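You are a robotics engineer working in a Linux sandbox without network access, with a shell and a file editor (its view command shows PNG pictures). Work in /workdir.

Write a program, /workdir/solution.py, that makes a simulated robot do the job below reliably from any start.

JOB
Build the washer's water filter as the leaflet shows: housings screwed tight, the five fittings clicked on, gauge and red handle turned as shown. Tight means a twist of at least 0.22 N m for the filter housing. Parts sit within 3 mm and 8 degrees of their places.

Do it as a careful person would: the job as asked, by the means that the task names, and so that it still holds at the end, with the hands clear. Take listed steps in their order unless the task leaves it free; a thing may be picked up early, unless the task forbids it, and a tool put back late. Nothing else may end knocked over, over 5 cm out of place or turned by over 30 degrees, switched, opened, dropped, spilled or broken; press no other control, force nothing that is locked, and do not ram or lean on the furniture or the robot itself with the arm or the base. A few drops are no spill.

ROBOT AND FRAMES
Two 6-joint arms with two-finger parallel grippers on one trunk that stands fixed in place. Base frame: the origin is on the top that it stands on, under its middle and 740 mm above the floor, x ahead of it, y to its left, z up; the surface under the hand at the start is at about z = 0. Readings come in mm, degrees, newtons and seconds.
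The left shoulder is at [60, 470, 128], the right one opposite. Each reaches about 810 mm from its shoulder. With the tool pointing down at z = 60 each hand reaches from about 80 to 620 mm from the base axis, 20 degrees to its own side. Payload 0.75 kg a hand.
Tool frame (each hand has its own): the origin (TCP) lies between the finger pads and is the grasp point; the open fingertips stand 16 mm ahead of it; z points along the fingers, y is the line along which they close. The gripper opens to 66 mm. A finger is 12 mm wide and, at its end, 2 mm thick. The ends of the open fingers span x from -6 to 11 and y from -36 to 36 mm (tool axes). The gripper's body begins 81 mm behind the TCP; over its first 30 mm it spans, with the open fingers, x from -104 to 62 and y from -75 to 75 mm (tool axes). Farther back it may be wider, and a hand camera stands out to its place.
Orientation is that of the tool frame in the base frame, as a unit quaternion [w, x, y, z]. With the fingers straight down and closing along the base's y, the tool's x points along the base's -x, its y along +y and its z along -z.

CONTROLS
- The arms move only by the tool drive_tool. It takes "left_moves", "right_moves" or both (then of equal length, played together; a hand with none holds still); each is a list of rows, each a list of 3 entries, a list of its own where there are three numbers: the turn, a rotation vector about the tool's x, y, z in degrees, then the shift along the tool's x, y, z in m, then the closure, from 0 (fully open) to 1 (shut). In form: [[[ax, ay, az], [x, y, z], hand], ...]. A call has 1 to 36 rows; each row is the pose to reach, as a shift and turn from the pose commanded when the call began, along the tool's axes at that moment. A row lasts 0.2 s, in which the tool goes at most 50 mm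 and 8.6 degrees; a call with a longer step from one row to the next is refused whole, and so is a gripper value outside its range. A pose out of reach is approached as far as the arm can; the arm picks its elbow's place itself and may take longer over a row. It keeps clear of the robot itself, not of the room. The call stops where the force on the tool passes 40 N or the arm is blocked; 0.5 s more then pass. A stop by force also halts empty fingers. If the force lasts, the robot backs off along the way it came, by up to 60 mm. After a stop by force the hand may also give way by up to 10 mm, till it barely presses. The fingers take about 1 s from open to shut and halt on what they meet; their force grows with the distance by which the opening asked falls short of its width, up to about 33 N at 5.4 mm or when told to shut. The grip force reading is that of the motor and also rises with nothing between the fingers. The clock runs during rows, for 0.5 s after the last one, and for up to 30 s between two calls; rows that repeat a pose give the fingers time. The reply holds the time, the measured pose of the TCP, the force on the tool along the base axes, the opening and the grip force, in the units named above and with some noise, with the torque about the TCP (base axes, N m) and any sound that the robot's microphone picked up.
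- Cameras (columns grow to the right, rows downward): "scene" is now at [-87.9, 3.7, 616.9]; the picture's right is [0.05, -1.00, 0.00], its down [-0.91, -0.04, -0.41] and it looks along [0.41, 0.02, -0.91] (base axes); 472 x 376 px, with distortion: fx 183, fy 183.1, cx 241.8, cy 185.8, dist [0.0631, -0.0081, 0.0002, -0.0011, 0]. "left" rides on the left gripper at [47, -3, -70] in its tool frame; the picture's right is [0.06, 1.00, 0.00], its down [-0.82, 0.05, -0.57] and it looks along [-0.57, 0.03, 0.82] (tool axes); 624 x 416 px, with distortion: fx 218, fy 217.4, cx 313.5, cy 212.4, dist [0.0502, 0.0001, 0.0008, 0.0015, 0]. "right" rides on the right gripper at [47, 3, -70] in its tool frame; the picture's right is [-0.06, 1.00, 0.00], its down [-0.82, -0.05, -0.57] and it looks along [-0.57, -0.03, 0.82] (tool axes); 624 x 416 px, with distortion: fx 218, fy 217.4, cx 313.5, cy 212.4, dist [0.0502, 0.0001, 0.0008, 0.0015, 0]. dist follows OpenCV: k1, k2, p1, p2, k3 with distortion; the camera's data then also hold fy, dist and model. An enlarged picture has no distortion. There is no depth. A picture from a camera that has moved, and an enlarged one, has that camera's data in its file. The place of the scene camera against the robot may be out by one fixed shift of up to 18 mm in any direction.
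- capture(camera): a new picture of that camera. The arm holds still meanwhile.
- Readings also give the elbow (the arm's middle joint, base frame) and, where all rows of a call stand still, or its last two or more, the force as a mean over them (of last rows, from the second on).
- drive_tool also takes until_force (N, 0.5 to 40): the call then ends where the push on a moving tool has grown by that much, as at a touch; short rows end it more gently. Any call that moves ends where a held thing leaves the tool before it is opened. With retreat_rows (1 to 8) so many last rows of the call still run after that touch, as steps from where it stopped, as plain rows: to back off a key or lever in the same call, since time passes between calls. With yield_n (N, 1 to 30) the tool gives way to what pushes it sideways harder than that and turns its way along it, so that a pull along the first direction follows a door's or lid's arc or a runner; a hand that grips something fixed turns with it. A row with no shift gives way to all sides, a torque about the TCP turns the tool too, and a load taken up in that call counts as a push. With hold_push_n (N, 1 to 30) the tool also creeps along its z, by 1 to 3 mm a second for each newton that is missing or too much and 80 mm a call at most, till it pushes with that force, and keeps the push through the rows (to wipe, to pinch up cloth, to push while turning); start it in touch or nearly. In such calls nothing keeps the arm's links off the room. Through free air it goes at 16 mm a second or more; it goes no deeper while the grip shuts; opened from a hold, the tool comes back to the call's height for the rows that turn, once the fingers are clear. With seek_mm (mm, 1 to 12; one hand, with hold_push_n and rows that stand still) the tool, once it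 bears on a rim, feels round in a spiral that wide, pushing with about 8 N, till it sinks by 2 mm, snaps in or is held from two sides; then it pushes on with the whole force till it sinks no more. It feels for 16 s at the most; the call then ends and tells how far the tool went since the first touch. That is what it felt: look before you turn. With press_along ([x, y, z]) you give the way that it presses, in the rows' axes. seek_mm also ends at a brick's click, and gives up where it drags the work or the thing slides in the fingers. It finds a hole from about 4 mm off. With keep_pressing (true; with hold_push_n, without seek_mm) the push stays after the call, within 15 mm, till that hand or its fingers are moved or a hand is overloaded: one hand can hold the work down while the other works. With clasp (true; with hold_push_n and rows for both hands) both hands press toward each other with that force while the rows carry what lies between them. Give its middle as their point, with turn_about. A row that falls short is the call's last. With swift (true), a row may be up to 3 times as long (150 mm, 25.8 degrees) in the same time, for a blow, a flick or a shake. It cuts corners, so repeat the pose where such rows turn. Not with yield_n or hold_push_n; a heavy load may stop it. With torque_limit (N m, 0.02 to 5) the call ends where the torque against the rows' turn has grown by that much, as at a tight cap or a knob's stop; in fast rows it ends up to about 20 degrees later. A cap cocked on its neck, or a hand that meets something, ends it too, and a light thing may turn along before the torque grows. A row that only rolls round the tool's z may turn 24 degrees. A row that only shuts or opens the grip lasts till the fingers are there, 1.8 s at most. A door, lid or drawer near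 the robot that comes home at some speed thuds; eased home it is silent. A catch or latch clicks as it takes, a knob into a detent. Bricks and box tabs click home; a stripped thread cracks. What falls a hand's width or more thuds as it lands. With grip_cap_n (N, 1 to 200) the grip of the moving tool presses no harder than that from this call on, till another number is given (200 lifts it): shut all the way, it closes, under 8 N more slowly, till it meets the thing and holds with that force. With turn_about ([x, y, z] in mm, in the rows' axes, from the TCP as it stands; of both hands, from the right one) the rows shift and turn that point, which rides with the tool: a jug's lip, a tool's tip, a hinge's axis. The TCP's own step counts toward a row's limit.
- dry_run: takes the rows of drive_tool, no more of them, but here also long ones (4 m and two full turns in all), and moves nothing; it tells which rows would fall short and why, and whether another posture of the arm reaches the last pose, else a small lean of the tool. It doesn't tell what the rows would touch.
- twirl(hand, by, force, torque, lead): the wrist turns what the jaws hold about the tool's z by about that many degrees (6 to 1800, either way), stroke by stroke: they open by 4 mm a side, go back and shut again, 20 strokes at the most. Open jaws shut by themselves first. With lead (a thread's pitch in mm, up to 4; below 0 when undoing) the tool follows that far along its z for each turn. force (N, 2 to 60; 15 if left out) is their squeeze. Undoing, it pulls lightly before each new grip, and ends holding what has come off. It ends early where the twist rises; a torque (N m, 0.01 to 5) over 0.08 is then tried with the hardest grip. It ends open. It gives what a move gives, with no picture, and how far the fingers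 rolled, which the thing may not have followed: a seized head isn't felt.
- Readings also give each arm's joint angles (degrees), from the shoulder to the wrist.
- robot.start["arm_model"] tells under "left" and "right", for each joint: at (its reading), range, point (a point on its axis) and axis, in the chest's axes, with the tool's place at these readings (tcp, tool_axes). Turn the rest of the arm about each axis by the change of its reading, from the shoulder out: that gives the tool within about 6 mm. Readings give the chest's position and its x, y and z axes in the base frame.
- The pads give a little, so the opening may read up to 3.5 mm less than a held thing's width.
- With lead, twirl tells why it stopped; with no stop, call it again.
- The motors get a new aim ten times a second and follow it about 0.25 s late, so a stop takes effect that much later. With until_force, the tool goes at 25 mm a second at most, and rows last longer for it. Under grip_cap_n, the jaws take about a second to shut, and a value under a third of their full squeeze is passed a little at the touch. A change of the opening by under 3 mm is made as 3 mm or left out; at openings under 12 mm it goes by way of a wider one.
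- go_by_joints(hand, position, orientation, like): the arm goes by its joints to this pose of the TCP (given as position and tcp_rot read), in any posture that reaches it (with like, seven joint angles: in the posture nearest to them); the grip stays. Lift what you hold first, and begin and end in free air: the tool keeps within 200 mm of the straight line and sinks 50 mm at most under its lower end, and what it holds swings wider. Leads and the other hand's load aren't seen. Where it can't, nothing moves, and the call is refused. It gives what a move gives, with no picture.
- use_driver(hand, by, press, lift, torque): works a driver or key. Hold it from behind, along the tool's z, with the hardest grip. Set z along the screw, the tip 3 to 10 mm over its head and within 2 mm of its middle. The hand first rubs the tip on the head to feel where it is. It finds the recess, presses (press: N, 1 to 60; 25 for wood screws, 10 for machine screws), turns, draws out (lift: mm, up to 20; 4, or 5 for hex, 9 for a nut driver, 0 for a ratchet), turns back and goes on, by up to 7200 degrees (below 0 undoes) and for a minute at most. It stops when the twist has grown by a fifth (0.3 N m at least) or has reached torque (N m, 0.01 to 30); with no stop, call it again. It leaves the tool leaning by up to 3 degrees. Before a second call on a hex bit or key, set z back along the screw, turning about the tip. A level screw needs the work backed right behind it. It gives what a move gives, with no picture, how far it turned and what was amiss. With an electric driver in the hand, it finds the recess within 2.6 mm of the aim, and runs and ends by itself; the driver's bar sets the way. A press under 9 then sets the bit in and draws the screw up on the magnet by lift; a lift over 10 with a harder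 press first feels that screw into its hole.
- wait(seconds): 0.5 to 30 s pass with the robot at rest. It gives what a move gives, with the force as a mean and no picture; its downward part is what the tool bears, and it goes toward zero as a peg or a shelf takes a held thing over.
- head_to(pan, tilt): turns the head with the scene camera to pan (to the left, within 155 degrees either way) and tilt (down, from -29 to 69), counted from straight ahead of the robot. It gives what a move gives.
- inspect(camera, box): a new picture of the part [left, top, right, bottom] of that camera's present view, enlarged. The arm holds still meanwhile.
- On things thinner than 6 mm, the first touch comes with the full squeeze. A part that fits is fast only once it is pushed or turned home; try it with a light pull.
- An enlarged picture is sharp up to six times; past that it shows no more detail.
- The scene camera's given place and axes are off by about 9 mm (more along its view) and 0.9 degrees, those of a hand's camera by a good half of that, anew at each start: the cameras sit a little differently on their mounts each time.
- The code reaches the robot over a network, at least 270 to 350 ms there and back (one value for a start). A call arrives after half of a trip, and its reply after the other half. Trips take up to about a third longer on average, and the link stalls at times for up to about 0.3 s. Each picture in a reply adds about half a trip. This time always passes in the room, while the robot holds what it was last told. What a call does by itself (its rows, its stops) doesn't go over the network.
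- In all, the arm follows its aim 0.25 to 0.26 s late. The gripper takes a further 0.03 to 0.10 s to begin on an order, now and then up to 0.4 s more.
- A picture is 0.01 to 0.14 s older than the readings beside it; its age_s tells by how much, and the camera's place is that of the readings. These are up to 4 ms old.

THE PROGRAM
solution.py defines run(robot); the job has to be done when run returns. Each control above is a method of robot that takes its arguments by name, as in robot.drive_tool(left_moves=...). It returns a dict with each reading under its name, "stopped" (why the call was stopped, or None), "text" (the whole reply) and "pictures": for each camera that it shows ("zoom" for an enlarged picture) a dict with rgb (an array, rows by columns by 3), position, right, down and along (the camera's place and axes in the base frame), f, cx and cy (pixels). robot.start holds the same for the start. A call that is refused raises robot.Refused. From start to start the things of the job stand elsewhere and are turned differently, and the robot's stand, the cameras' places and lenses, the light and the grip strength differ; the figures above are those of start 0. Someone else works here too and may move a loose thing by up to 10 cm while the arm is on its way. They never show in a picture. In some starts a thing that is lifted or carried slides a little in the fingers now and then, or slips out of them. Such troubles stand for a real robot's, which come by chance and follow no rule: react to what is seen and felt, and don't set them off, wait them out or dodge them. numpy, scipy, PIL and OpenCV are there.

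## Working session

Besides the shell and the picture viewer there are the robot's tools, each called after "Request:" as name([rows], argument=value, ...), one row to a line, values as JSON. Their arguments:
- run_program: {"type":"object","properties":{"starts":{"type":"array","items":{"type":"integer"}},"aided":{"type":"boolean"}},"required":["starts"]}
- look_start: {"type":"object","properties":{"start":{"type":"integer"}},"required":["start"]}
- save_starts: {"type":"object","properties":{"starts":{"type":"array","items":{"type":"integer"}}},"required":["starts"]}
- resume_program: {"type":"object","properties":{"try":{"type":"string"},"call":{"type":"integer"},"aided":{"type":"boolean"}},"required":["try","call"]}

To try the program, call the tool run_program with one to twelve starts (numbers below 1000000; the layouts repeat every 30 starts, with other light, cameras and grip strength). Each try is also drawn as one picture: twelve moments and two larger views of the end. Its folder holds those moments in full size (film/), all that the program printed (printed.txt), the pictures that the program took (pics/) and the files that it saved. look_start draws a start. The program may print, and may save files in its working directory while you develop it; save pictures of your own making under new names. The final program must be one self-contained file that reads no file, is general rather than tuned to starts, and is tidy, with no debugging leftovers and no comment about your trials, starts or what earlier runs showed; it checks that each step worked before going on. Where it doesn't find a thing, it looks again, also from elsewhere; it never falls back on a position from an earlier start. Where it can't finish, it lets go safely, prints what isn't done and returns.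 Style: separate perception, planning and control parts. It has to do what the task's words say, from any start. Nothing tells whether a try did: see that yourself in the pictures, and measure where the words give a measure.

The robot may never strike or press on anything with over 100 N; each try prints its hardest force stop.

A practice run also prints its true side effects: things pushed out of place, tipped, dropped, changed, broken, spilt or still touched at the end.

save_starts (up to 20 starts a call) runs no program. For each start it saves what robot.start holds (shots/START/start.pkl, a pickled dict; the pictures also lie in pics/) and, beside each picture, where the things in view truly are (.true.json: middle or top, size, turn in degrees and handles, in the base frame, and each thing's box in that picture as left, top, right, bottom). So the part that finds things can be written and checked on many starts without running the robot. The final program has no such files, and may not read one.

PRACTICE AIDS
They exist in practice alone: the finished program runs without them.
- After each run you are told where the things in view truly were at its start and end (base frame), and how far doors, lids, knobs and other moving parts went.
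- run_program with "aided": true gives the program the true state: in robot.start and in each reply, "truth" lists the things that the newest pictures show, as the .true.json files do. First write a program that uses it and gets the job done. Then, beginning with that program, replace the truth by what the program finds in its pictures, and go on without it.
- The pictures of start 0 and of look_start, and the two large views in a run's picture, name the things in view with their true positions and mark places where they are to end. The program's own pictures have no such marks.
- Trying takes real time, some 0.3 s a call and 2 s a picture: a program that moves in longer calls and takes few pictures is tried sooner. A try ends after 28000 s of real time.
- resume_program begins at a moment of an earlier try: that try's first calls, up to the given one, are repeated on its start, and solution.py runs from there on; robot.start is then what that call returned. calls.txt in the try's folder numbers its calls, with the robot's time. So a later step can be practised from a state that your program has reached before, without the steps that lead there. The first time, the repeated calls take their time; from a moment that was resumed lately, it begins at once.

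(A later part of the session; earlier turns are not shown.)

```bash
cd /workdir; cat src/f_finder.py src/g_world.py
```

```text
# ======================================================================================
# Perception: finding things by the colours that nothing known explains
# ======================================================================================

UPRIGHT, LYING, INVERTED = "upright", "lying", "inverted"
NEEDLE = 225.0


def posture_of(T):
    return UPRIGHT if T[2, 2] > 0.7 else INVERTED if T[2, 2] < -0.7 else LYING


def resting(kind, posture, spot, yaw):
    """The pose of a thing that rests in this posture with its middle over the spot."""
    R = rot_z(yaw) @ rotation([{UPRIGHT: 0, LYING: 90, INVERTED: 180}[posture], 0, 0])
    middle = spot + UP * (kind.radius if posture == LYING else kind.height / 2)
    return pose(middle - R[:, 2] * kind.height / 2, R)


def middle_of(kind, T):
    return T[:3, 3] + T[:3, 2] * kind.height / 2


def stances(kind):
    """The postures and headings in which a thing is looked for."""
    if kind is MANIFOLD:
        return [(UPRIGHT, yaw) for yaw in range(0, 360, 6)]
    if kind is LEAFLET:
        return [(UPRIGHT, yaw) for yaw in range(-120, -59, 3)]
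    turns = range(0, 180, 20) if kind is HANDLE else [0]
    ends = [UPRIGHT] if kind in REVERSIBLE else [UPRIGHT, INVERTED]
    return [(end, yaw) for end in ends for yaw in turns] + [(LYING, yaw) for yaw in range(0, 180 * len(ends), 15)]


def tint(rgb):
    v = np.log(np.asarray(rgb, np.float32) + 10)
    return np.stack([v[..., 0] - v[..., 1], v[..., 2] - v[..., 1], v.mean(-1)], -1)


def resemblance(a, b, hue=0.2, light=0.5):
    return np.exp(-0.5 * np.sum(((a - b) / np.float32([hue, hue, light])) ** 2, -1))


@dataclass
class Find:
    """A thing's pose in the base frame, the area and share of it that show its colours, and the share of edges."""
    pose: np.ndarray
    area: float
    share: float
    score: float = 0.0

    def merit(self):
        return self.area * (self.score + 0.2)


class Scan:
    """A view at half size, with a map of how strange each pixel is, given the table and the known bodies."""

    def __init__(self, view, camera, bodies, shunned, doubt=1.0):
        self.view, self.camera, self.eye, self.doubt = view, camera, camera[:3, 3], doubt
        self.tints = tint(cv2.resize(view.rgb, (view.width // 2, view.height // 2), interpolation=cv2.INTER_AREA))
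        self.shape = self.tints.shape[:2]
        grid = np.stack(np.meshgrid(np.arange(self.shape[1]), np.arange(self.shape[0])), -1)
        self.rays = (view.rays(2 * grid + 0.5) @ camera[:3, :3].T).reshape(*self.shape, 3)
        self.even_out(grid / self.shape[::-1] - 0.5)
        self.strange = 1 - resemblance(self.tints, tint(TABLE), 0.05, 0.45)
        self.depth, self.bodies, self.gains = np.full(self.shape, np.inf), [], {}
        self.explain(shunned)
        self.open = cv2.dilate(np.isfinite(self.depth).astype(np.uint8), np.ones((9, 9))) == 0
        self.explain(bodies)

    def keep_to_table(self):
        """Look for things only within the outline of the largest bare area."""
        bare = cv2.erode(((self.strange < 0.3) & np.isinf(self.depth)).astype(np.uint8), np.ones((7, 7)))
        outline = max(cv2.findContours(bare, cv2.RETR_EXTERNAL, cv2.CHAIN_APPROX_SIMPLE)[0], key=cv2.contourArea)
        self.open &= cv2.fillConvexPoly(0 * bare, cv2.convexHull(outline), 1) > 0

    def even_out(self, places):
        """Take the light's slow changes, as the bare table shows them, out of the tints."""
        x, y = places[..., 0], places[..., 1]
        terms, off = np.stack([1 + 0 * x, x, y, x * x, x * y, y * y], -1), self.tints - tint(TABLE)
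        bare = resemblance(off, 0, 0.04, 0.6) > 0.5
        factors = np.linalg.solve(terms[bare].T @ terms[bare] + 20 * np.eye(6), terms[bare].T @ off[bare])
        self.tints = self.tints - (terms @ factors).astype(np.float32)

    def explain(self, bodies):
        depth, colour = cast(bodies, self.eye, self.rays.reshape(-1, 3))
        depth, tints = depth.reshape(self.shape), tint(colour).reshape(self.tints.shape)
        rows, columns = np.nonzero(depth < self.depth)
        for down, right in itertools.product((-2, 0, 2), repeat=2):
            at = np.clip(rows + down, 0, self.shape[0] - 1), np.clip(columns + right, 0, self.shape[1] - 1)
            self.strange[at] = np.minimum(self.strange[at], 1 - resemblance(self.tints[at], tints[rows, columns], 0.25, 0.6))
        self.depth, self.gains = np.minimum(self.depth, depth), {}
        self.bodies += [(solids, inverse(self.camera) @ T) for solids, T in bodies]

    def gain(self, colour):
        """For each pixel, how much it speaks for a surface of this colour."""
        colour = tuple(colour)
        if colour not in self.gains:
            against = np.where(np.isfinite(self.depth), 0.2, 0.6)
            self.gains[colour] = self.strange * (1.1 * resemblance(self.tints, tint(colour)) - 0.1) - against * (1 - self.strange)
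        return self.gains[colour]

    def pixel(self, points):
        return (self.view.project(apply(inverse(self.camera), points)) - 0.5) / 2

    def ground(self, pixel, height):
        """The point at this height that shows at the pixel."""
        ray = self.camera[:3, :3] @ self.view.rays(2 * np.asarray(pixel) + 0.5)[0]
        return self.eye + ray * (height - self.eye[2]) / min(ray[2], -0.05)

    def match(self, kind, T, reach=0.0):
        """Slide a thing over its support by up to reach, to where it explains the most."""
        middle = middle_of(kind, T)
        scale = self.view.f[0] / 2 / max((middle - self.eye) @ self.camera[:3, 2], 20)
        corners = self.pixel(apply(T, np.concatenate([solid.corners for solid in kind.solids])))
        low, high = np.maximum(corners.min(0), 0).astype(int), np.minimum(corners.max(0) + 2, self.shape[::-1]).astype(int)
        stride = max(1, int(math.sqrt(np.prod(np.maximum(high - low, 0)) / 900)))
        rows, columns = np.mgrid[low[1]:max(high[1], low[1]):stride, low[0]:max(high[0], low[0]):stride].reshape(2, -1)
        depth, colour = cast([(kind.solids, T)], self.eye, self.rays[rows, columns])
        step = max(1, round(reach * scale / 10))
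        line = np.arange(-int(reach * scale / step), int(reach * scale / step) + 1) * step
        shifts = np.stack(np.meshgrid(line, line), -1).reshape(-1, 2)
        total, shown = np.zeros(len(shifts)), np.zeros(len(shifts))
        for c in np.unique(colour[np.isfinite(depth)], axis=0):
            own = np.isfinite(depth) & np.all(colour == c, 1)
            r, k = rows[own, None] + shifts[:, 1], columns[own, None] + shifts[:, 0]
            at = np.clip(r, 0, self.shape[0] - 1), np.clip(k, 0, self.shape[1] - 1)
            seen = (r == at[0]) & (k == at[1]) & (self.depth[at] > depth[own, None])
            total, shown = total + np.sum(self.gain(c)[at] * seen, 0), shown + seen.sum(0)
        best = total.argmax()
        moved = self.ground(self.pixel(middle) + shifts[best], middle[2]) - middle if reach else 0.0
        return Find(shifted(T, moved), total[best] * (stride / scale) ** 2, total[best] / max(shown[best], 1))

    def seeds(self, kind, count):
        """The middles of the largest patches that have the kind's key colour."""
        mask = (self.gain(kind.key) > 0.45) & self.open
        _, _, stats, middles = cv2.connectedComponentsWithStats(cv2.morphologyEx(mask.astype(np.uint8), cv2.MORPH_OPEN, np.ones((2, 2))))
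        order = 1 + np.argsort(-stats[1:, cv2.CC_STAT_AREA])
        return [middles[i] for i in order[:count] if stats[i, cv2.CC_STAT_AREA] >= 8]

    def refine(self, kind, T, shift=5.0, turn=8.0):
        """Fit a resting thing's edges, beginning at this pose."""
        middle = middle_of(kind, T)
        pixels = shift * self.view.f[0] / np.linalg.norm(middle - self.eye)
        prior = carried(spread((shift, shift, 2 * self.doubt), (0.5 * self.doubt, 0.5 * self.doubt, turn)), inverse(pose(middle)) @ T)
        if kind is HANDLE and posture_of(T) == LYING:
            prior[5, 5] += 8.0 ** 2
        fit = fit_body(self.view, kind.solids, inverse(self.camera) @ T, prior, self.bodies, max(4.0, 1.3 * pixels))
        find = self.match(kind, self.camera @ fit.pose)
        find.score = fit.score if fit.edges >= 8 else 0.0
        return find

    def search(self, kind, floor, count=4):
        """Likely poses of things of this kind, the best first; floor gives the support's height at a spot."""
        finds, reach = [], 0.5 * max(kind.height, kind.radius) + 4
        for seed in self.seeds(kind, count):
            rough = []
            for posture, yaw in stances(kind):
                lift = middle_of(kind, resting(kind, posture, np.zeros(3), yaw))[2]
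                level = floor(self.ground(seed, PLATE_TOP + lift))
                spot = self.ground(seed, level + lift) - UP * lift
                first = resting(kind, posture, spot, yaw)
                find = self.match(kind, first, reach)
                far = np.abs(find.pose - first).max() > 0.7 * reach
                rough.append(self.match(kind, find.pose, reach) if far else find)
            rough.sort(key=lambda find: -find.area)
            tried = []
            for find in rough:
                if find.share > 0.2 and find.area > 0.7 * rough[0].area and len(tried) < 3 + reach / 15 and all(
                        np.linalg.norm(difference(find.pose, T)[3:]) > min(40, 350 / reach + 1) for T in tried):
                    tried.append(find.pose)
                    finds.append(self.refine(kind, self.match(kind, find.pose, 0.2 * reach + 2).pose, 4 + reach / 10))
        return sorted(finds, key=lambda find: -find.merit())


def dial_yaw(view, T):
    """By how much the gauge at T, in the camera's frame, is turned about its axis; None if its needle is unclear."""
    angles = np.radians(np.arange(360))
    spokes = np.linspace(4, 11.5, 12)[:, None, None] * np.stack([np.cos(angles), np.sin(angles), 0 * angles], 1)
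    pixels = view.project(apply(T, spokes + UP * GAUGE.height))
    light = view.sample(pixels)[..., 0]
    dark = np.percentile(1 - light / np.median(light), 25, axis=0)
    best = int(dark.argmax())
    near = best + np.arange(-10, 11)
    weights = np.maximum(dark[near % 360] - dark[best] / 2, 0)
    if not view.inside(pixels).all() or dark[best] < 0.12 or np.roll(dark, -best)[20:-20].max() > 0.6 * dark[best]:
        return None
    return wrap(weights @ near / weights.sum() - NEEDLE)
# ======================================================================================
# Planning: what stands where, and how much room there is
# ======================================================================================

STEPS = ([*zip((INLET, HANDLE, CAP, GAUGE, OUTLET), PEGS)] + [(COLLAR, cup) for cup in CUPS]
         + [*zip((SEDIMENT, CARBON, RESIN), CUPS)] + [(HOUSING, cup) for cup in CUPS])


class Trouble(Exception):
    """A step did not go as planned."""


@dataclass(eq=False)
class Part:
    """A loose part has a pose in the base frame, unless it is lost or held; a mounted one has a seat on the manifold."""
    kind: Kind
    pose: np.ndarray = None
    seat: np.ndarray = None


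class World:
    def __init__(self, calibration):
        self.calibration, self.leaflet = calibration, None
        self.parts = [Part(kind) for kind, _ in STEPS]
        self.stand = stand_bodies([arm.shoulder for arm in calibration.arms.values()])

    def manifold(self):
        return self.calibration.manifold()

    def loose(self, kind=None):
        return [part for part in self.parts if part.seat is None and kind in (None, part.kind)]

    def things(self, without=None, manifold=None):
        """The manifold and the parts, as bodies."""
        M = self.manifold() if manifold is None else manifold
        places = [(part, part.pose if part.seat is None else M @ part.seat) for part in self.parts if part is not without]
        return [(MANIFOLD.solids, M)] + [(part.kind.solids, T) for part, T in places if T is not None]

    def fixtures(self):
        return self.stand + ([] if self.leaflet is None else [(LEAFLET.solids, self.leaflet)])

    def floor(self, spot):
        """The height of what a thing at this spot would rest on."""
        return PLATE_TOP if np.all(np.abs(apply(inverse(self.manifold()), spot)[:2]) < (164, 63)) else 0.0


class Space:
    """Tells how near points come to a set of bodies."""

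    def __init__(self, bodies):
        self.solids = [(solid, inverse(T)) for solids, T in bodies for solid in solids]
        self.middles = np.array([apply(T, solid.middle) for solids, T in bodies for solid in solids])
        self.extents = np.array([solid.extent for solid, _ in self.solids])

    def distances(self, points, far):
        gaps = np.full(len(points), float(far))
        near = cdist(self.middles, points) < (self.extents + far)[:, None]
        for i in np.flatnonzero(near.any(1)):
            solid, back = self.solids[i]
            gaps[near[i]] = np.minimum(gaps[near[i]], solid.distance(apply(back, points[near[i]])))
        return gaps


def skin(solids, spacing):
    """Points along the edges of solids."""
    corners = [solid.corners for solid in solids if isinstance(solid, Prism)]
    return np.concatenate([solid.outline(np.array([1e3, 0, 0]), spacing)[0] for solid in solids] + corners)


@functools.cache
def hand_skin(opening):
    """Points on the gripper in the tool's frame, with the room that each needs."""
    solids = gripper_solids(opening)
    fingers, palm = skin(solids[:4], 11), skin(solids[4:], 22)
    return np.concatenate([fingers, palm]), np.concatenate([np.zeros(len(fingers)), np.full(len(palm), 4.0)])


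class Room:
    """The free room of one arm, which may hold a part at a given pose in its tool's frame."""
    AMPLE = 30.0

    def __init__(self, arm, bodies):
        self.arm, self.space = arm, Space(bodies)

    def gaps(self, q, opening, load=None):
        """The least distance to any body, and to the table."""
        elbow, wrist, T = self.arm.chain(q)
        points, radii = hand_skin(round(opening))
        links = np.concatenate([np.linspace(apply(T, (0, 0, -135)), wrist, 3), np.linspace(wrist, elbow, 7)])
        held = np.zeros((0, 3)) if load is None else load
        points = np.concatenate([apply(T, np.concatenate([points, held])), links])
        radii = np.concatenate([radii, np.zeros(len(held)), np.full(len(links), 44.0)])
        return min(self.AMPLE, (self.space.distances(points, self.AMPLE + 44) - radii).min()), (points[:, 2] - radii).min()

    def station(self, T, opening, away, distance):
        """The cost of working at a tool pose that is reached along a line; inf where it can't be done."""
        postures = [self.arm.joints(shifted(T, away * d)) for d in np.linspace(0, distance, 2 + int(distance / 25))]
        slack = min(self.arm.slack(q) for q in postures)
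        if slack < 4 or np.ptp(postures, axis=0).max() > 45:
            return np.inf
        least = self.AMPLE
        for q in postures:
            gap, height = self.gaps(q, opening)
            least = min(least, gap)
            if least < 4 or height < 1.5:
                return np.inf
        return 30 / least + 12 / slack + abs(postures[0][5]) / 150 + abs(postures[0][3]) / 100

    def route(self, start, goal, opening, load=None):
        """Corners in joint space that lead from start to goal over whatever is in the way."""

        def raised(q):
            T = self.arm.tool(q)
            options = [self.arm.joints(shifted(T, UP * height)) for height in (40, 90, 150)]
            options += [q - [0, angle, 0, 0, 0, 0] for angle in (8, 18, 32)]
            return [tuple(q)] + [tuple(p) for p in options if self.arm.slack(p) > 1 and np.abs(p - q).max() < 60]

        @functools.cache
        def gap(a, b):
            count = 2 + int(np.abs(np.subtract(a, b) * [10, 10, 8, 5, 4, 2]).max() / 20)
            return min(min(self.gaps(q, opening, load)) for q in np.linspace(a, b, count))

        def length(path):
            return np.linalg.norm(np.diff(path, axis=0) * [8, 8, 6, 3, 3, 1], axis=1).sum() + 20 * len(path)

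        first, last = tuple(start), tuple(goal)
        paths = [[first, a, b, last] for a in raised(start) for b in raised(goal)]
        paths += [[first, a, (a[0], -25, 85, 0, 100, a[5]), (b[0], -25, 85, 0, 100, b[5]), b, last] for _, a, b, _ in paths]
        for margin in (24, 14, 6):
            for path in sorted(paths, key=length):
                if (gap(*path[:2]) > min(margin, gap(first, first) - 2) and gap(*path[-2:]) > min(margin, gap(last, last) - 2)
                        and all(gap(a, b) > margin for a, b in zip(path[1:-2], path[2:-1]))):
                    return [np.array(b) for a, b in zip(path, path[1:]) if a != b]
        raise Trouble("there is no free way for the arm")
```

```bash
cd /workdir; cat src/h_planner.py src/k_drive.py
```

```text
# ======================================================================================
# Planning: grasps, and the moves that bring a part upright to the hand that can mount it
# ======================================================================================

PAD = np.array([3.0, 0.0, 8.0])
SPINS = range(0, 360, 15)


@dataclass(eq=False)
class Grasp:
    """The tool's pose in the part's frame, the width gripped, and the lean from a grip straight down its axis."""
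    tool: np.ndarray
    width: float
    lean: float = 0.0

    def opening(self):
        return min(OPEN_WIDTH, self.width + 16)


def grasp_at(kind, spin, lean=0.0, side=1):
    """The grasp whose camera looks along spin in the part's frame; a collar is taken by its wall on that side."""
    R, level, width = tool_axes(spin, lean), kind.grip - PAD[2], kind.width
    if kind is COLLAR:
        return Grasp(pose(UP * (kind.grip - FINGERTIP + 0.09 * abs(lean)) - R @ (3.6, side * 25, FINGERTIP), R), width, lean)
    if abs(lean) > 90:
        level, width = 9.0, 2 * kind.solids[0].radius
    elif kind is HANDLE and abs(wrap(spin, 180)) > 45:
        level, width = 24.0, 47.4
    return Grasp(pose(UP * level - R @ PAD, R), width, lean)


def mounting_grasps(kind):
    spins, sides = ((0, 180) if kind is HANDLE else SPINS), ((1, -1) if kind is COLLAR else (1,))
    return [grasp_at(kind, spin, lean, side) for lean in ((0, 15) if kind is HOUSING else (0,)) for spin in spins for side in sides]


def handling_grasps(kind, T):
    """Grasps for moving a part that rests at T, or for turning it over."""
    posture = posture_of(T)
    if posture != LYING:
        spins = range(0, 360, 90) if kind is HANDLE else SPINS
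        leans = (0, 20, -20, 40) if posture == UPRIGHT else (132, -138, 180)
        if kind is COLLAR:
            return [grasp_at(kind, spin, lean, side) for spin in spins for lean in (0, 20) for side in (1, -1)]
        return [grasp_at(kind, spin, lean) for spin in spins for lean in leans]
    up = heading(T[2, :2])
    ups = [90 * round(up / 90)] if kind is HANDLE else [up, up + 14, up - 14]
    leans = (42, 45, 48, 55, 65, 78, 90, 102, 115, 135)
    return [grasp for up in ups for lean in leans for grasp in (grasp_at(kind, up, -lean), grasp_at(kind, up + 180, lean))]


def approach(kind, T, grasp):
    """The direction and the distance from a grasp to where the open fingers hover clear of the part."""
    tool = T @ grasp.tool
    top = apply(T, np.concatenate([solid.corners for solid in kind.solids]))[:, 2].max()
    depth = min(top, middle_of(kind, T)[2] + max(kind.radius, kind.height / 2)) - apply(tool, (0, 0, FINGERTIP))[2]
    return unit(UP - tool[2, 1] * tool[:3, 1]), float(np.clip(round(depth + 22), 40, 62))


def seat_yaws(kind):
    return {GAUGE: (0,), HANDLE: (0, 180)}.get(kind, SPINS)


@dataclass
class Move:
    """A part to be taken by a hand. Given a posture, it is put down so, maybe aside from a point; else it is mounted."""
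    part: Part
    hand: str
    grasp: Grasp
    cost: float
    posture: str = None
    aside: np.ndarray = None


NO_MOVE = Move(None, None, None, np.inf)


class Planner:
    """Plans for one part and one seat, with the world as it is known now."""

    def __init__(self, world, part, at):
        self.world, self.part, self.kind, self.at = world, part, part.kind, at
        self.bodies = world.things(without=part) + world.fixtures()
        self.rooms = {hand: Room(arm, self.bodies) for hand, arm in world.calibration.arms.items()}
        self.known = {}

    def finishes(self):
        return {hand: self.finishing_grasps(hand) for hand in HANDS}

    def station(self, hand, T, opening, away, distance):
        key = (hand, opening, distance, *T.round(2).flat, *away.round(2))
            self.known[key] = self.rooms[hand].station(T, opening, away, distance)

    def seating(self, hand, grasp):
        """The cost and the seat, in the manifold's frame, of the best way to mount the part with this grasp."""
        kind, options = self.kind, []
        lowest = kind.entry + 4 if kind is COLLAR else kind.home + 8
        for yaw in seat_yaws(kind):
            T = self.world.manifold() @ pose((*self.at, lowest), rot_z(yaw)) @ grasp.tool
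            rise = kind.entry - lowest + (12 if kind is HOUSING else 30)
            options.append((self.station(hand, T, grasp.opening(), UP, rise), yaw))
        cost, yaw = min(options)
        return cost, pose((*self.at, kind.home), rot_z(yaw))

    def finishing_grasps(self, hand):
        if self.kind is HOUSING and self.screwing_cost(hand) == np.inf:
            return []
        costs = [(self.seating(hand, grasp)[0] + abs(grasp.lean) / 5, grasp) for grasp in mounting_grasps(self.kind)]
        return sorted([option for option in costs if option[0] < np.inf], key=lambda option: option[0])

    def screwing_cost(self, hand):
        top = apply(self.world.manifold(), (*self.at, 135))
        return min(self.station(hand, pose(top, tool_axes(yaw)), OPEN_WIDTH, UP, 35) for yaw in SPINS)

    def handling(self, hand, T, grasp):
        """The cost of taking the part from T, or of leaving it there."""
        tool = T @ grasp.tool
        return np.inf if tool[2, 2] > -0.35 else self.station(hand, tool, grasp.opening(), *approach(self.kind, T, grasp))

    def direct(self, T, enough=0.0):
        """The cheapest move that mounts the part from T."""
        best = NO_MOVE
        for hand in HANDS if posture_of(T) == UPRIGHT else ():
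            for finish, grasp in self.finishes[hand]:
                if finish < best.cost > enough:
                    cost = finish + self.handling(hand, T, grasp)
                    best = Move(self.part, hand, grasp, cost) if cost < best.cost else best
        return best

    def spots(self):
        """Free places on the table, the roomiest near the seat first."""
        grid = np.stack(np.meshgrid(np.arange(30, 490, 30.0), np.arange(-420, 421, 30.0), 10.0), -1).reshape(-1, 3)
        room = Space(self.bodies).distances(grid, 90) - self.kind.radius
        seat = apply(self.world.manifold(), (*(self.at or (0, 0)), 0))
        cost = np.linalg.norm(grid - seat, axis=1) / (100 if self.at else 1000) + 200 / np.maximum(room, 1)
        return [grid[i] * [1, 1, 0] for i in np.argsort(cost) if room[i] > 15]

    def rest(self, grasp, posture, spot, yaw):
        """The part at rest in a posture; lying, it is rolled so that the fingers close level."""
        T = resting(self.kind, posture, spot, yaw)
        return T @ pose(R=rot_z(90 - heading(-grasp.tool[:2, 2]))) if posture == LYING else T

    def suits(self, grasp, posture):
        """Whether the gripper stays above the table when it leaves the part in this posture."""
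        tool = self.rest(grasp, posture, np.zeros(3), 0) @ grasp.tool
        points, radii = hand_skin(round(grasp.opening()))
        return tool[2, 2] < -0.35 and (apply(tool, points)[:, 2] - radii).min() > 1.5

    def prospect(self, T):
        """The cost of going on from a resting pose: by mounting if it stands, else by standing it up."""
        if posture_of(T) == UPRIGHT:
            return self.direct(T, enough=9.0).cost
        grasps = [grasp for grasp in handling_grasps(self.kind, T)[:10] if self.suits(grasp, UPRIGHT)]
        return min((self.handling(hand, T, grasp) for hand in HANDS for grasp in grasps), default=np.inf)

    def put_down(self, hand, grasp, posture, aside=None):
        """The cost and the pose of the best place to leave the part: for the next move, or aside from a point."""

        def within(spot, name, reach):
            return 170 < np.linalg.norm((spot - self.rooms[name].arm.shoulder)[:2]) < reach

        options = []
        for spot in self.spots if self.suits(grasp, posture) else []:
            if aside is not None:
                fitting = within(spot, hand, 520) and np.linalg.norm((spot - aside)[:2]) > 170
            else:
                fitting = posture == LYING or any(self.finishes[name] and within(spot, name, 575) for name in HANDS)
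            if fitting and within(spot, hand, 700) and len(options) < 5:
                rests = [self.rest(grasp, posture, spot, yaw) for yaw in range(0, 360, 30)]
                for cost, i in sorted((self.handling(hand, T, grasp), i) for i, T in enumerate(rests))[:3]:
                    if cost < np.inf and aside is None:
                        cost += self.prospect(rests[i])
                    if cost < np.inf:
                        options.append((cost + len(options) / 4, rests[i]))
                        break
        return min(options, key=lambda option: option[0], default=(np.inf, None))

    def shift(self, posture, aside=None):
        """The cheapest move that leaves the part in a posture."""
        takes = [Move(self.part, hand, grasp, self.handling(hand, self.part.pose, grasp), posture, aside)
                 for grasp in handling_grasps(self.kind, self.part.pose) if self.suits(grasp, posture) for hand in HANDS]
        moves = {}
        for move in sorted(takes, key=lambda move: move.cost):
            style = (move.hand, move.grasp.lean, move.grasp.width)
            if move.cost < np.inf and style not in moves and sum(other.cost < np.inf for other in moves.values()) < 4:
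                moves[style] = replace(move, cost=move.cost + self.put_down(move.hand, move.grasp, posture, aside)[0])
        return min(moves.values(), key=lambda move: move.cost, default=NO_MOVE)

    def next_move(self):
        move = self.direct(self.part.pose)
        if move.cost > 12:
            staging = self.shift(UPRIGHT)
            move = staging if staging.cost < move.cost else move
        if move.cost > 24 and posture_of(self.part.pose) != UPRIGHT:
            turning = self.shift(LYING)
            move = turning if turning.cost + 10 < move.cost else move
        return move


def plan_move(world, kind, at):
    """The next move towards mounting a part of this kind; a neighbour that is in the way goes first."""
    seat = apply(world.manifold(), (*at, 0))
    parts = [part for part in world.loose(kind) if part.pose is not None]
    parts.sort(key=lambda part: np.linalg.norm(part.pose[:3, 3] - seat) + 1000 * (posture_of(part.pose) != UPRIGHT))
    for part in parts:
        move = Planner(world, part, at).next_move()
        if move.cost < np.inf:
            return move
    for part in parts:
        here = middle_of(kind, part.pose)
        others = [other for other in world.loose() if other is not part and other.pose is not None]
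        gaps = {other: np.linalg.norm((middle_of(other.kind, other.pose) - here)[:2]) - other.kind.height / 3 for other in others}
        for other in sorted(others, key=gaps.get)[:3]:
            move = Planner(world, other, None).shift(posture_of(other.pose), here) if gaps[other] < 120 else NO_MOVE
            if move.cost < np.inf:
                return move
    raise Trouble(f"neither hand can take the {kind.name}")
# ======================================================================================
# Control: moving one hand accurately with soft, sticky joints
# ======================================================================================

JOINT_STIFFNESS = np.array([43.0, 265.0, 227.0, 10.0, 37.0, 12.0])      # N m per radian


def joint_sag(q):
    """How far beyond its command each joint hangs, in the middle of its friction band."""
    return gravity_load(q) * [0, 1.27, 0.35, 0.6, 0.4, 0]


def joint_friction(q):
    """Half the width of each joint's friction band."""
    return np.array([0.2, 0.35, 0.55, 0.12, 0.25, 0.3]) + np.abs(gravity_load(q)) * [0, 0.65, 0, 0, 0, 0]


class Halted(Trouble):
    """The robot ended a move early."""


class Link:
    """The connection to the robot, with its latest readings and the sounds heard."""

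    def __init__(self, robot):
        self.robot, self.readings, self.sounds = robot, robot.start, []

    def call(self, control, **arguments):
        try:
            reply = getattr(self.robot, control)(**arguments)
        except self.robot.Refused as refusal:
            raise Trouble(f"{control} was refused: {refusal}") from None
        if "left_position" in reply:
            self.readings = reply
        if reply.get("heard"):
            self.sounds.append(str(reply["heard"]))
        DEV.record(control, arguments, reply)  #D
        return reply


class Hand:
    """Drives one arm in true poses: the calibration, the joints' sag and their friction are allowed for."""

    def __init__(self, link, calibration, name):
        self.link, self.calibration, self.name = link, calibration, name
        self.arm = calibration.arms[name]
        self.command, self.opening, self.in_step = self.joints(), OPEN_WIDTH, False
        self.way, self.trim = np.zeros(6), np.zeros(6)

    def reading(self, key):
        return self.link.readings[f"{self.name}_{key}"]

    def joints(self):
        q = self.arm.joints(tool_reading(self.link.readings, self.name))
        return np.delete(self.reading("joint angles"), 2) if q is None else q

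    def pose(self):
        return self.calibration.true_tool(self.name, tool_reading(self.link.readings, self.name))

    def goal(self, T):
        q = self.calibration.read_joints(self.name, T)
        if self.arm.slack(q) < -6:
            raise Trouble("a pose is out of reach")
        return q

    def rows(self, steps):
        """Play steps [shift, turn] from the commanded pose, along the tool's axes."""
        closure = 1 - self.opening / OPEN_WIDTH
        moves = [[step[3:].tolist(), (step[:3] / 1000).tolist(), closure] for step in steps]
        stopped = self.link.call("drive_tool", **{self.name + "_moves": moves})["stopped"]
        if stopped:
            self.command, self.in_step = self.joints(), False
            raise Halted(stopped)

    def send(self, corners, stride=35.0, turn=8.0):
        """Play joint commands from the present one through the corners, in steps that fit into rows."""
        commands = [self.command]
        for corner in corners:
            count = 1
            while True:
                line = np.linspace(commands[-1], corner, count + 1)
                poses = [self.arm.tool(q) for q in line]
                moves = np.array([difference(b, a) for a, b in zip(poses, poses[1:])]).reshape(-1, 2, 3)
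                excess = (np.linalg.norm(moves, axis=2) / [stride, turn]).max()
                if excess <= 1:
                    break
                count = max(count + 1, int(count * excess))
            commands += list(line[1:])
        size = min(36, int(165 / turn))
        for first in range(1, len(commands), size):
            chunk, origin = commands[first:first + size], self.arm.tool(self.command)
            self.rows([difference(self.arm.tool(q), origin) for q in chunk])
            self.command = chunk[-1]

    def resync(self):
        """Make the robot's commanded pose known again; the hand must be in free air."""
        command = self.joints() - joint_sag(self.joints())
        T = self.arm.tool(command)
        x, y, z, w = Rotation.from_matrix(T[:3, :3]).as_quat()
        self.link.call("go_by_joints", hand=self.name, position=T[:3, 3].tolist(), orientation=[w, x, y, z],
                       like=np.insert(command, 2, 0.0).tolist())
        self.command, self.in_step = command, True

    def aim(self, q):
        """The command that holds the joints at q, each at the point of moving on in its way."""
        return q - joint_sag(q) + self.way * joint_friction(q) + self.trim

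    def head_for(self, travel):
        self.way, self.trim = np.sign(travel) * (np.abs(travel) > 0.1), np.zeros(6)

    def follow(self, corners):
        """Pass through corners in joint space, pausing at each so that it isn't cut."""
        commands = []
        for before, q in zip([self.joints()] + corners, corners):
            self.head_for(q - before)
            commands += [self.aim(before), self.aim(q), self.aim(q)]
        self.send(commands[:-1])
        if corners and np.abs(self.joints() - corners[-1]).max() > 4:
            self.in_step = False
            raise Trouble("the arm did not arrive")

    def line(self, T, stride=12.0):
        """Go straight to a pose nearby."""
        start = self.pose()
        step = difference(T, start)
        shares = np.linspace(0, 1, 2 + int(np.linalg.norm(step[:3]) / stride))
        path = [self.goal(nudged(start, share * step)) for share in shares]
        commands = []
        for before, q in zip(path, path[1:]):
            self.head_for((q - before) * len(path))
            commands += [self.aim(q)] if commands else [self.aim(before), self.aim(q)]
        self.send(commands)

    def settle(self, T, onward, tolerance=0.4):
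        """Come to rest just at T, each joint arriving in the way in which it goes on towards the onward pose."""
        goal = self.goal(T)
        travel = (self.goal(onward) - goal) / np.linalg.norm((onward - T)[:3, 3])
        self.way, self.trim = np.where(travel < 0, -1.0, 1.0), np.zeros(6)
        run_up = self.way * np.maximum(5 * np.abs(travel), [0.3, 0.4, 0.5, 0.5, 0.5, 0.7])
        for _ in range(5):
            end = self.aim(goal)
            back = end - run_up - 2 * self.way * joint_friction(goal)
            self.send([back, back, end - run_up, end - run_up / 2, end])
            miss = goal - self.joints()
            error = (self.pose() - T)[:3, 3]
            DEV.note("      settle", error, miss)  #D
            if np.linalg.norm(error * [1, 1, 0.5]) < tolerance and np.abs(miss).max() < 0.5:
                break
            self.trim += np.clip(miss, -1, 1)

    def advance(self, T, push=0.0, stride=3.0):
        """Go on from where the hand settled, pressing down with so many newtons where it is held up."""
        q = self.goal(T)
        torques = np.degrees(self.arm.jacobian(q)[2]) * -push / 1000
        self.send([self.aim(q) + np.degrees(torques / JOINT_STIFFNESS)], stride)

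    def relax(self):
        """Stop pressing."""
        self.head_for(np.zeros(6))
        self.send([self.aim(self.joints())])

    def grip(self, opening):
        self.opening = opening
        self.send([self.command])
        return self.reading("width")

    def back_off(self, height):
        """Rise without knowing the commanded pose."""
        up = self.pose()[:3, :3].T @ UP
        self.rows([np.concatenate([up * z, np.zeros(3)]) for z in np.linspace(0, height, 2 + int(height / 10))[1:]])
        self.resync()
```

```bash
cd /workdir; cat src/m_eyes.py x/top.py x/devlog.py x/devrun.py
```

```text
# ======================================================================================
# Perception: keeping the world and the calibration up to date with the three cameras
# ======================================================================================

SEARCH_ORDER = (SEDIMENT, CARBON, RESIN, HOUSING, COLLAR, GAUGE, HANDLE, OUTLET, INLET, CAP)


def convincing(kind, find):
    return find.share > 0.35 and find.score > 0.33 and find.area > 0.12 * kind.radius * max(kind.radius, kind.height)


class Eyes:
    def __init__(self, link, world, hands):
        self.link, self.world, self.hands, self.calibration = link, world, hands, world.calibration
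        self.balance = {name: white_balance(View(picture)) for name, picture in link.robot.start["pictures"].items()}

    def view(self, name, box=None):
        reply = self.link.call("capture", camera=name) if box is None else self.link.call("inspect", camera=name, box=box)
        return View(next(iter(reply["pictures"].values())), self.balance[name])

    def camera(self, name, view):
        return self.calibration.camera(name, view.stated)

    def robot(self, name):
        """The robot's bodies that a camera may see."""
        bodies = []
        for hand in self.hands.values():
            if hand.name == name:
                bodies.append((gripper_solids(hand.reading("width"))[:4], hand.pose()))
            else:
                bodies += arm_bodies(hand.arm, hand.joints(), hand.reading("width"))
        return bodies

    def scan(self, name, view, things, doubt=1.0):
        return Scan(view, self.camera(name, view), things, self.world.fixtures() + self.robot(name), doubt)

    # ---------------------------------------------------------------- the head camera

    def table_view(self):
        """The whole table from above, joined from enlarged pictures."""
        views = [self.view("scene")]
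        whole = views[0]
        for x, y in itertools.product((90, 420), (-435, -145, 145, 435)):
            corners = list(itertools.product((x - 200, x + 200), (y - 180, y + 180), (0, 60)))
            pixels = np.clip(whole.project(apply(inverse(whole.stated), corners)), 0, [whole.width, whole.height])
            views.append(self.view("scene", [*pixels.min(0).tolist(), *pixels.max(0).tolist()]))
        return overhead(views)

    def find_manifold(self, name, view, doubt):
        scan = self.scan(name, view, [], doubt)
        finds = [find for find in scan.search(MANIFOLD, lambda spot: 0.0, 3) if find.score > 0.4]
        DEV.note("  manifold search", [(round(f.area), round(f.score, 2)) for f in finds])  #D
        if finds:
            spot = scan.ground(scan.pixel(apply(finds[0].pose, UP * PLATE_TOP)), PLATE_TOP)
            self.calibration.place_manifold(pose(spot, finds[0].pose[:3, :3]))
        return bool(finds)

    def find_leaflet(self, view, doubt):
        self.world.leaflet = None
        scan = self.scan("scene", view, self.world.things(), doubt)
        for find in scan.search(LEAFLET, lambda spot: 0.0, 2)[:1]:
            R = rot_z(heading(find.pose[:, 0]))
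            foot = LEAFLET.solids[0].corners[0] * [0, 1, 1]
            self.world.leaflet = pose(scan.ground(scan.pixel(apply(find.pose, foot)), foot[2]) - R @ (foot + [0, 6, 0]), R)

    def find_parts(self, name, view, doubt=1.0):
        """Look for the loose parts whose places aren't known."""
        scan = self.scan(name, view, self.world.things(), doubt)
        scan.keep_to_table()
        for kind in SEARCH_ORDER:
            for part in self.world.loose(kind):
                finds = [] if part.pose is not None else scan.search(kind, self.world.floor, 3)
                finds = [find for find in finds if convincing(kind, find)]
                if finds:
                    part.pose = self.with_dial(kind, scan, finds[0].pose)
                    scan.explain([(kind.solids, part.pose)])
                    DEV.found(part, finds[0])  #D

    def survey(self, view, doubt=1.0):
        """Find all loose parts afresh; those that are hidden now keep the places where they were seen."""
        before = [(part.kind, part.pose) for part in self.world.loose() if part.pose is not None]
        for part in self.world.loose():
            part.pose = None
        self.find_parts("scene", view, doubt)
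        eye, bodies = self.camera("scene", view)[:3, 3], self.world.things() + self.robot("scene") + self.world.stand
        for kind, T in before:
            lost = [part for part in self.world.loose(kind) if part.pose is None]
            towards = middle_of(kind, T) - eye
            if lost and cast(bodies, eye, unit(towards)[None])[0][0] < np.linalg.norm(towards) - kind.radius - kind.height:
                lost[0].pose = T

    # ---------------------------------------------------------------- the hand cameras

    def sight_fingers(self, name, view):
        """Learn how a hand's camera is mounted from the outline of the open fingers."""
        predict = self.calibration.tool_in(name)
        guess, doubt = self.calibration.expect(predict)
        solids = finger_solids(self.hands[name].reading("width"))
        fits = [fit_body(view, solids, nudged(guess, [0, 0, z, 0, 0, 0]), doubt, reach=30) for z in (-6, 0, 6)]
        fit = max(fits, key=lambda fit: fit.score)
        DEV.note("  fingers", name, round(fit.score, 2), difference(fit.pose, guess))  #D
        if fit.score > 0.4:
            self.calibration.update(predict, fit, spread(0.3, 0.1))
        return fit.score > 0.4

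    def sight_manifold(self, name, view, load=(), without=None):
        """Refine the calibration by a view of the manifold. Gives its pose as this view shows it, or None."""
        predict = self.calibration.manifold_in(name, view.stated)
        for attempt in range(3):
            guess, doubt = self.calibration.expect(predict)
            wobble, back = carried(self.calibration.WOBBLE, guess), inverse(self.camera(name, view))
            others = [(solids, back @ T) for solids, T in self.world.things(without)[1:] + self.robot(name) + list(load)]
            pixels = 3 * math.sqrt(np.trace(doubt[:3, :3]) + 4 * np.trace(doubt[3:, 3:])) * view.f[0] / abs(inverse(guess)[2, 3])
            fit = fit_body(view, MANIFOLD.solids, guess, 4 * (doubt + wobble), others, float(np.clip(pixels, 6, 40)))
            DEV.note("    manifold", name, round(fit.score, 2), fit.edges, "px", round(pixels), difference(fit.pose, guess))  #D
            if fit.score > 0.5 and fit.edges > 30:
                self.calibration.update(predict, fit, wobble)
                return inverse(back) @ fit.pose
            if attempt == 0:
                self.calibration.loosen((8, 8, 3))
            elif attempt == 1 and not self.find_manifold(name, view, 3.0):
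                return None

    def with_dial(self, kind, scan, T):
        """A standing gauge's pose turned as its dial shows; any other pose as it is."""
        yaw = dial_yaw(scan.view, inverse(scan.camera) @ T) if kind is GAUGE and posture_of(T) == UPRIGHT else None
        return T @ pose(R=rot_z(yaw or 0.0))

    def sight_part(self, name, part, closely=False):
        """Refine a resting part's pose, or find where it has gone; gives whether it is about where it was."""
        kind, before = part.kind, part.pose
        scan = self.scan(name, self.view(name), self.world.things(without=part))
        guesses = [before]
        if not closely and kind in (HOUSING, CAP):
            guesses.append(before @ pose(UP * kind.height, rotation([0, 180, 0])))
        finds = [scan.refine(kind, T if closely else scan.match(kind, T, 14).pose, 2.5 if closely else 4.0) for T in guesses]
        find = finds[-1] if finds[-1].merit() > 1.1 * finds[0].merit() else finds[0]
        DEV.note("    part", [(round(f.area), round(float(f.share), 2), round(f.score, 2)) for f in finds], difference(find.pose, before), DEV.error(kind, find.pose))  #D
        if find.share < 0.45 or find.score < 0.45:
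            others = [other for other in scan.search(kind, self.world.floor, 3)
                      if np.linalg.norm(middle_of(kind, other.pose) - middle_of(kind, before)) < 150]
            find = max(others + [find], key=Find.merit)
            DEV.note("    searched", round(find.area), round(float(find.share), 2), round(find.score, 2), difference(find.pose, before), DEV.error(kind, find.pose))  #D
        part.pose = self.with_dial(kind, scan, find.pose) if convincing(kind, find) else None
        if part.pose is None:
            raise Trouble(f"the {kind.name} is not where it was")
        change = difference(part.pose, before)
        return np.linalg.norm(change[:3]) < 12 and np.linalg.norm(change[3:]) < 12

    def sight_held(self, name, view, kind, held):
        """Refine a held part's pose in the tool's frame, allowing that it has slid in the fingers."""
        mount, back = self.calibration.mount(name), inverse(self.camera(name, view))
        others = [(solids, back @ T) for solids, T in self.world.things() + self.robot(name)]
        pad = pose(PAD)
        about = inverse(pad) @ held

        def fitted(slide, shift, turn, reach):
            guess = inverse(mount) @ nudged(pad, slide) @ about
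            return fit_body(view, kind.solids, guess, carried(spread(shift, turn), about), others, reach)

        fit = fitted(np.zeros(6), (1.5, 0.4, 1.5), (2.0 if kind is COLLAR else 0.5, 1.0, 0.7), 7)
        for turn in (0, -12, 12) if fit.score < 0.7 else (0,):
            wide = fitted(np.array([0, 0, 0, 0, turn, 0]), (5, 0.5, 5), (2, 8, 3), 24)
            fit = wide if wide.score > fit.score + 0.08 else fit
        DEV.note("    held", round(fit.score, 2), fit.edges, difference(mount @ fit.pose, held), "g", (mount @ fit.pose)[:3, 3])  #D
        if fit.score < 0.3:
            return held
        yaw = dial_yaw(view, fit.pose) if kind is GAUGE and held[2, 2] < -0.7 else None
        return mount @ fit.pose @ pose(R=rot_z(yaw or 0.0))

    def sight_seated(self, name, part):
        """The mounted part's pose against its seat, or None if it doesn't show there."""
        view, kind = self.view(name), part.kind
        M = self.sight_manifold(name, view)
        if M is None:
            return None
        back = inverse(self.camera(name, view))
        others = [(solids, back @ T) for solids, T in self.world.things(part, M) + self.robot(name)]
        prior = spread((0.5, 0.5, 3), (3, 3, 5) if kind is COLLAR else (0.7, 0.7, 5))
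        fits = [fit_body(view, kind.solids, back @ shifted(M @ part.seat, UP * rise), prior, others, 7)
                for rise in np.arange(0, min(kind.entry - kind.home, 24) + 1, 4)]
        fit = max(fits, key=lambda fit: fit.score)
        yaw = dial_yaw(view, fit.pose) if kind is GAUGE else None
        offset = difference(fit.pose @ pose(R=rot_z(yaw or 0.0)), back @ M @ part.seat)
        DEV.note("    seated", round(fit.score, 2), fit.edges, offset, DEV.seated(part))  #D
        return offset if fit.score > 0.4 else None
"""Builds the washer's water filter: five fittings, three collars, three cartridges and three housings."""

import functools
import itertools
import math
from dataclasses import dataclass, replace

import cv2
import numpy as np
from scipy.spatial import ConvexHull
from scipy.spatial.distance import cdist
from scipy.spatial.transform import Rotation

PIXEL_ORIGIN = 0.5
import pickle, time, traceback
np.set_printoptions(suppress=True, precision=2, linewidth=220)
class Dev:
    def __init__(s): s.out=None;s.calls=[];s.truth=[];s.b=None;s.n=0;s.snaps={}
    def attach(s,b): s.b=b;s.out=open('log.txt','w');s.truth=list(b.link.robot.start.get('truth') or []);s.all={};s.mani=None;s.keep(s.truth)
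    def keep(s,truth):
        for t in truth:
            if t['name']=='filter manifold': s.mani=t
    def note(s,*a):
        if s.out: print('%4d'%s.n,*a,file=s.out,flush=True)
        if s.b and isinstance(a[0],str) and a[0].startswith(('==',' move')): s.snap()
    def snap(s):
        b=s.b;C=b.calibration
        s.snaps[s.n]=dict(state=C.state.copy(),cov=C.covariance.copy(),parts=[(p.pose,p.seat) for p in b.world.parts],leaflet=b.world.leaflet,hands={h:(H.command.copy(),H.opening) for h,H in b.hands.items()},readings={k:v for k,v in b.link.readings.items() if k not in('pictures','truth')},balance=b.eyes.balance,nominal=C.nominal)
        s.save()
    def save(s): pickle.dump((s.calls,s.snaps),open('log.pkl','wb'))
    def record(s,c,k,r):
        s.n+=1
        if r.get('truth') and r.get('pictures'): s.truth=r['truth'];s.keep(s.truth)
        s.calls.append((c,{a:b for a,b in k.items() if 'moves' not in a},{a:b for a,b in r.items() if a not in('pictures','text')},s.b.calibration.state.copy() if s.b and r.get('pictures') else None))
        if r.get('stopped') or r.get('heard'): s.note('   !!',c,r.get('stopped'),r.get('heard'))
        if 'fell short' in r['text'] or 'falls short' in r['text']: s.note('   !! SHORT',r['text'][-300:])
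    def named(s,kind): return [t for t in s.truth if kind.name.split()[0] in t['name'] and kind.name.split()[-1] in t['name']]
    def error(s,kind,T):
        m=middle_of(kind,T);c=s.named(kind)
        if not c: return ''
        t=min(c,key=lambda t:np.linalg.norm(m-t['centre']));return 'err %s tilt %s/%d'%((m-t['centre']).round(1),t['tilt'],angle_between(T[:3,2],UP))
    def found(s,part,f): s.note('    found',part.kind.name,posture_of(part.pose),middle_of(part.kind,part.pose).round(),round(f.area),round(float(f.share),2),round(f.score,2),s.error(part.kind,part.pose))
    def seated(s,part):
        c=s.named(part.kind)
        if not c or not s.mani: return ''
        M=inverse(pose((*s.mani['centre'][:2],0),rot_z(s.mani['yaw'])));t=min(c,key=lambda t:np.linalg.norm(apply(M,t['centre'])[:2]-part.seat[:2,3]))
        return 'TRUE xy %s z %s yaw %d tilt %d mani %s %s'%((apply(M,t['centre'])[:2]-part.seat[:2,3]).round(1),t['foot_top_z'],wrap(t['yaw']-s.mani['yaw']),t['tilt'],s.mani['centre'][:2],s.mani['yaw'])
    def status(s,H,tag): s.note(tag,'F',H.reading('wrist_force'),'Tz',H.reading('wrist_torque')[2],'w',H.reading('width'),H.reading('gripper_force'))
DEV=Dev()


def run(robot):
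    t0=time.time()
    try: Builder(robot).build()
    except Exception: DEV.note(traceback.format_exc());print(traceback.format_exc()[-700:])
    finally: DEV.note('real s',round(time.time()-t0));DEV.save()
```

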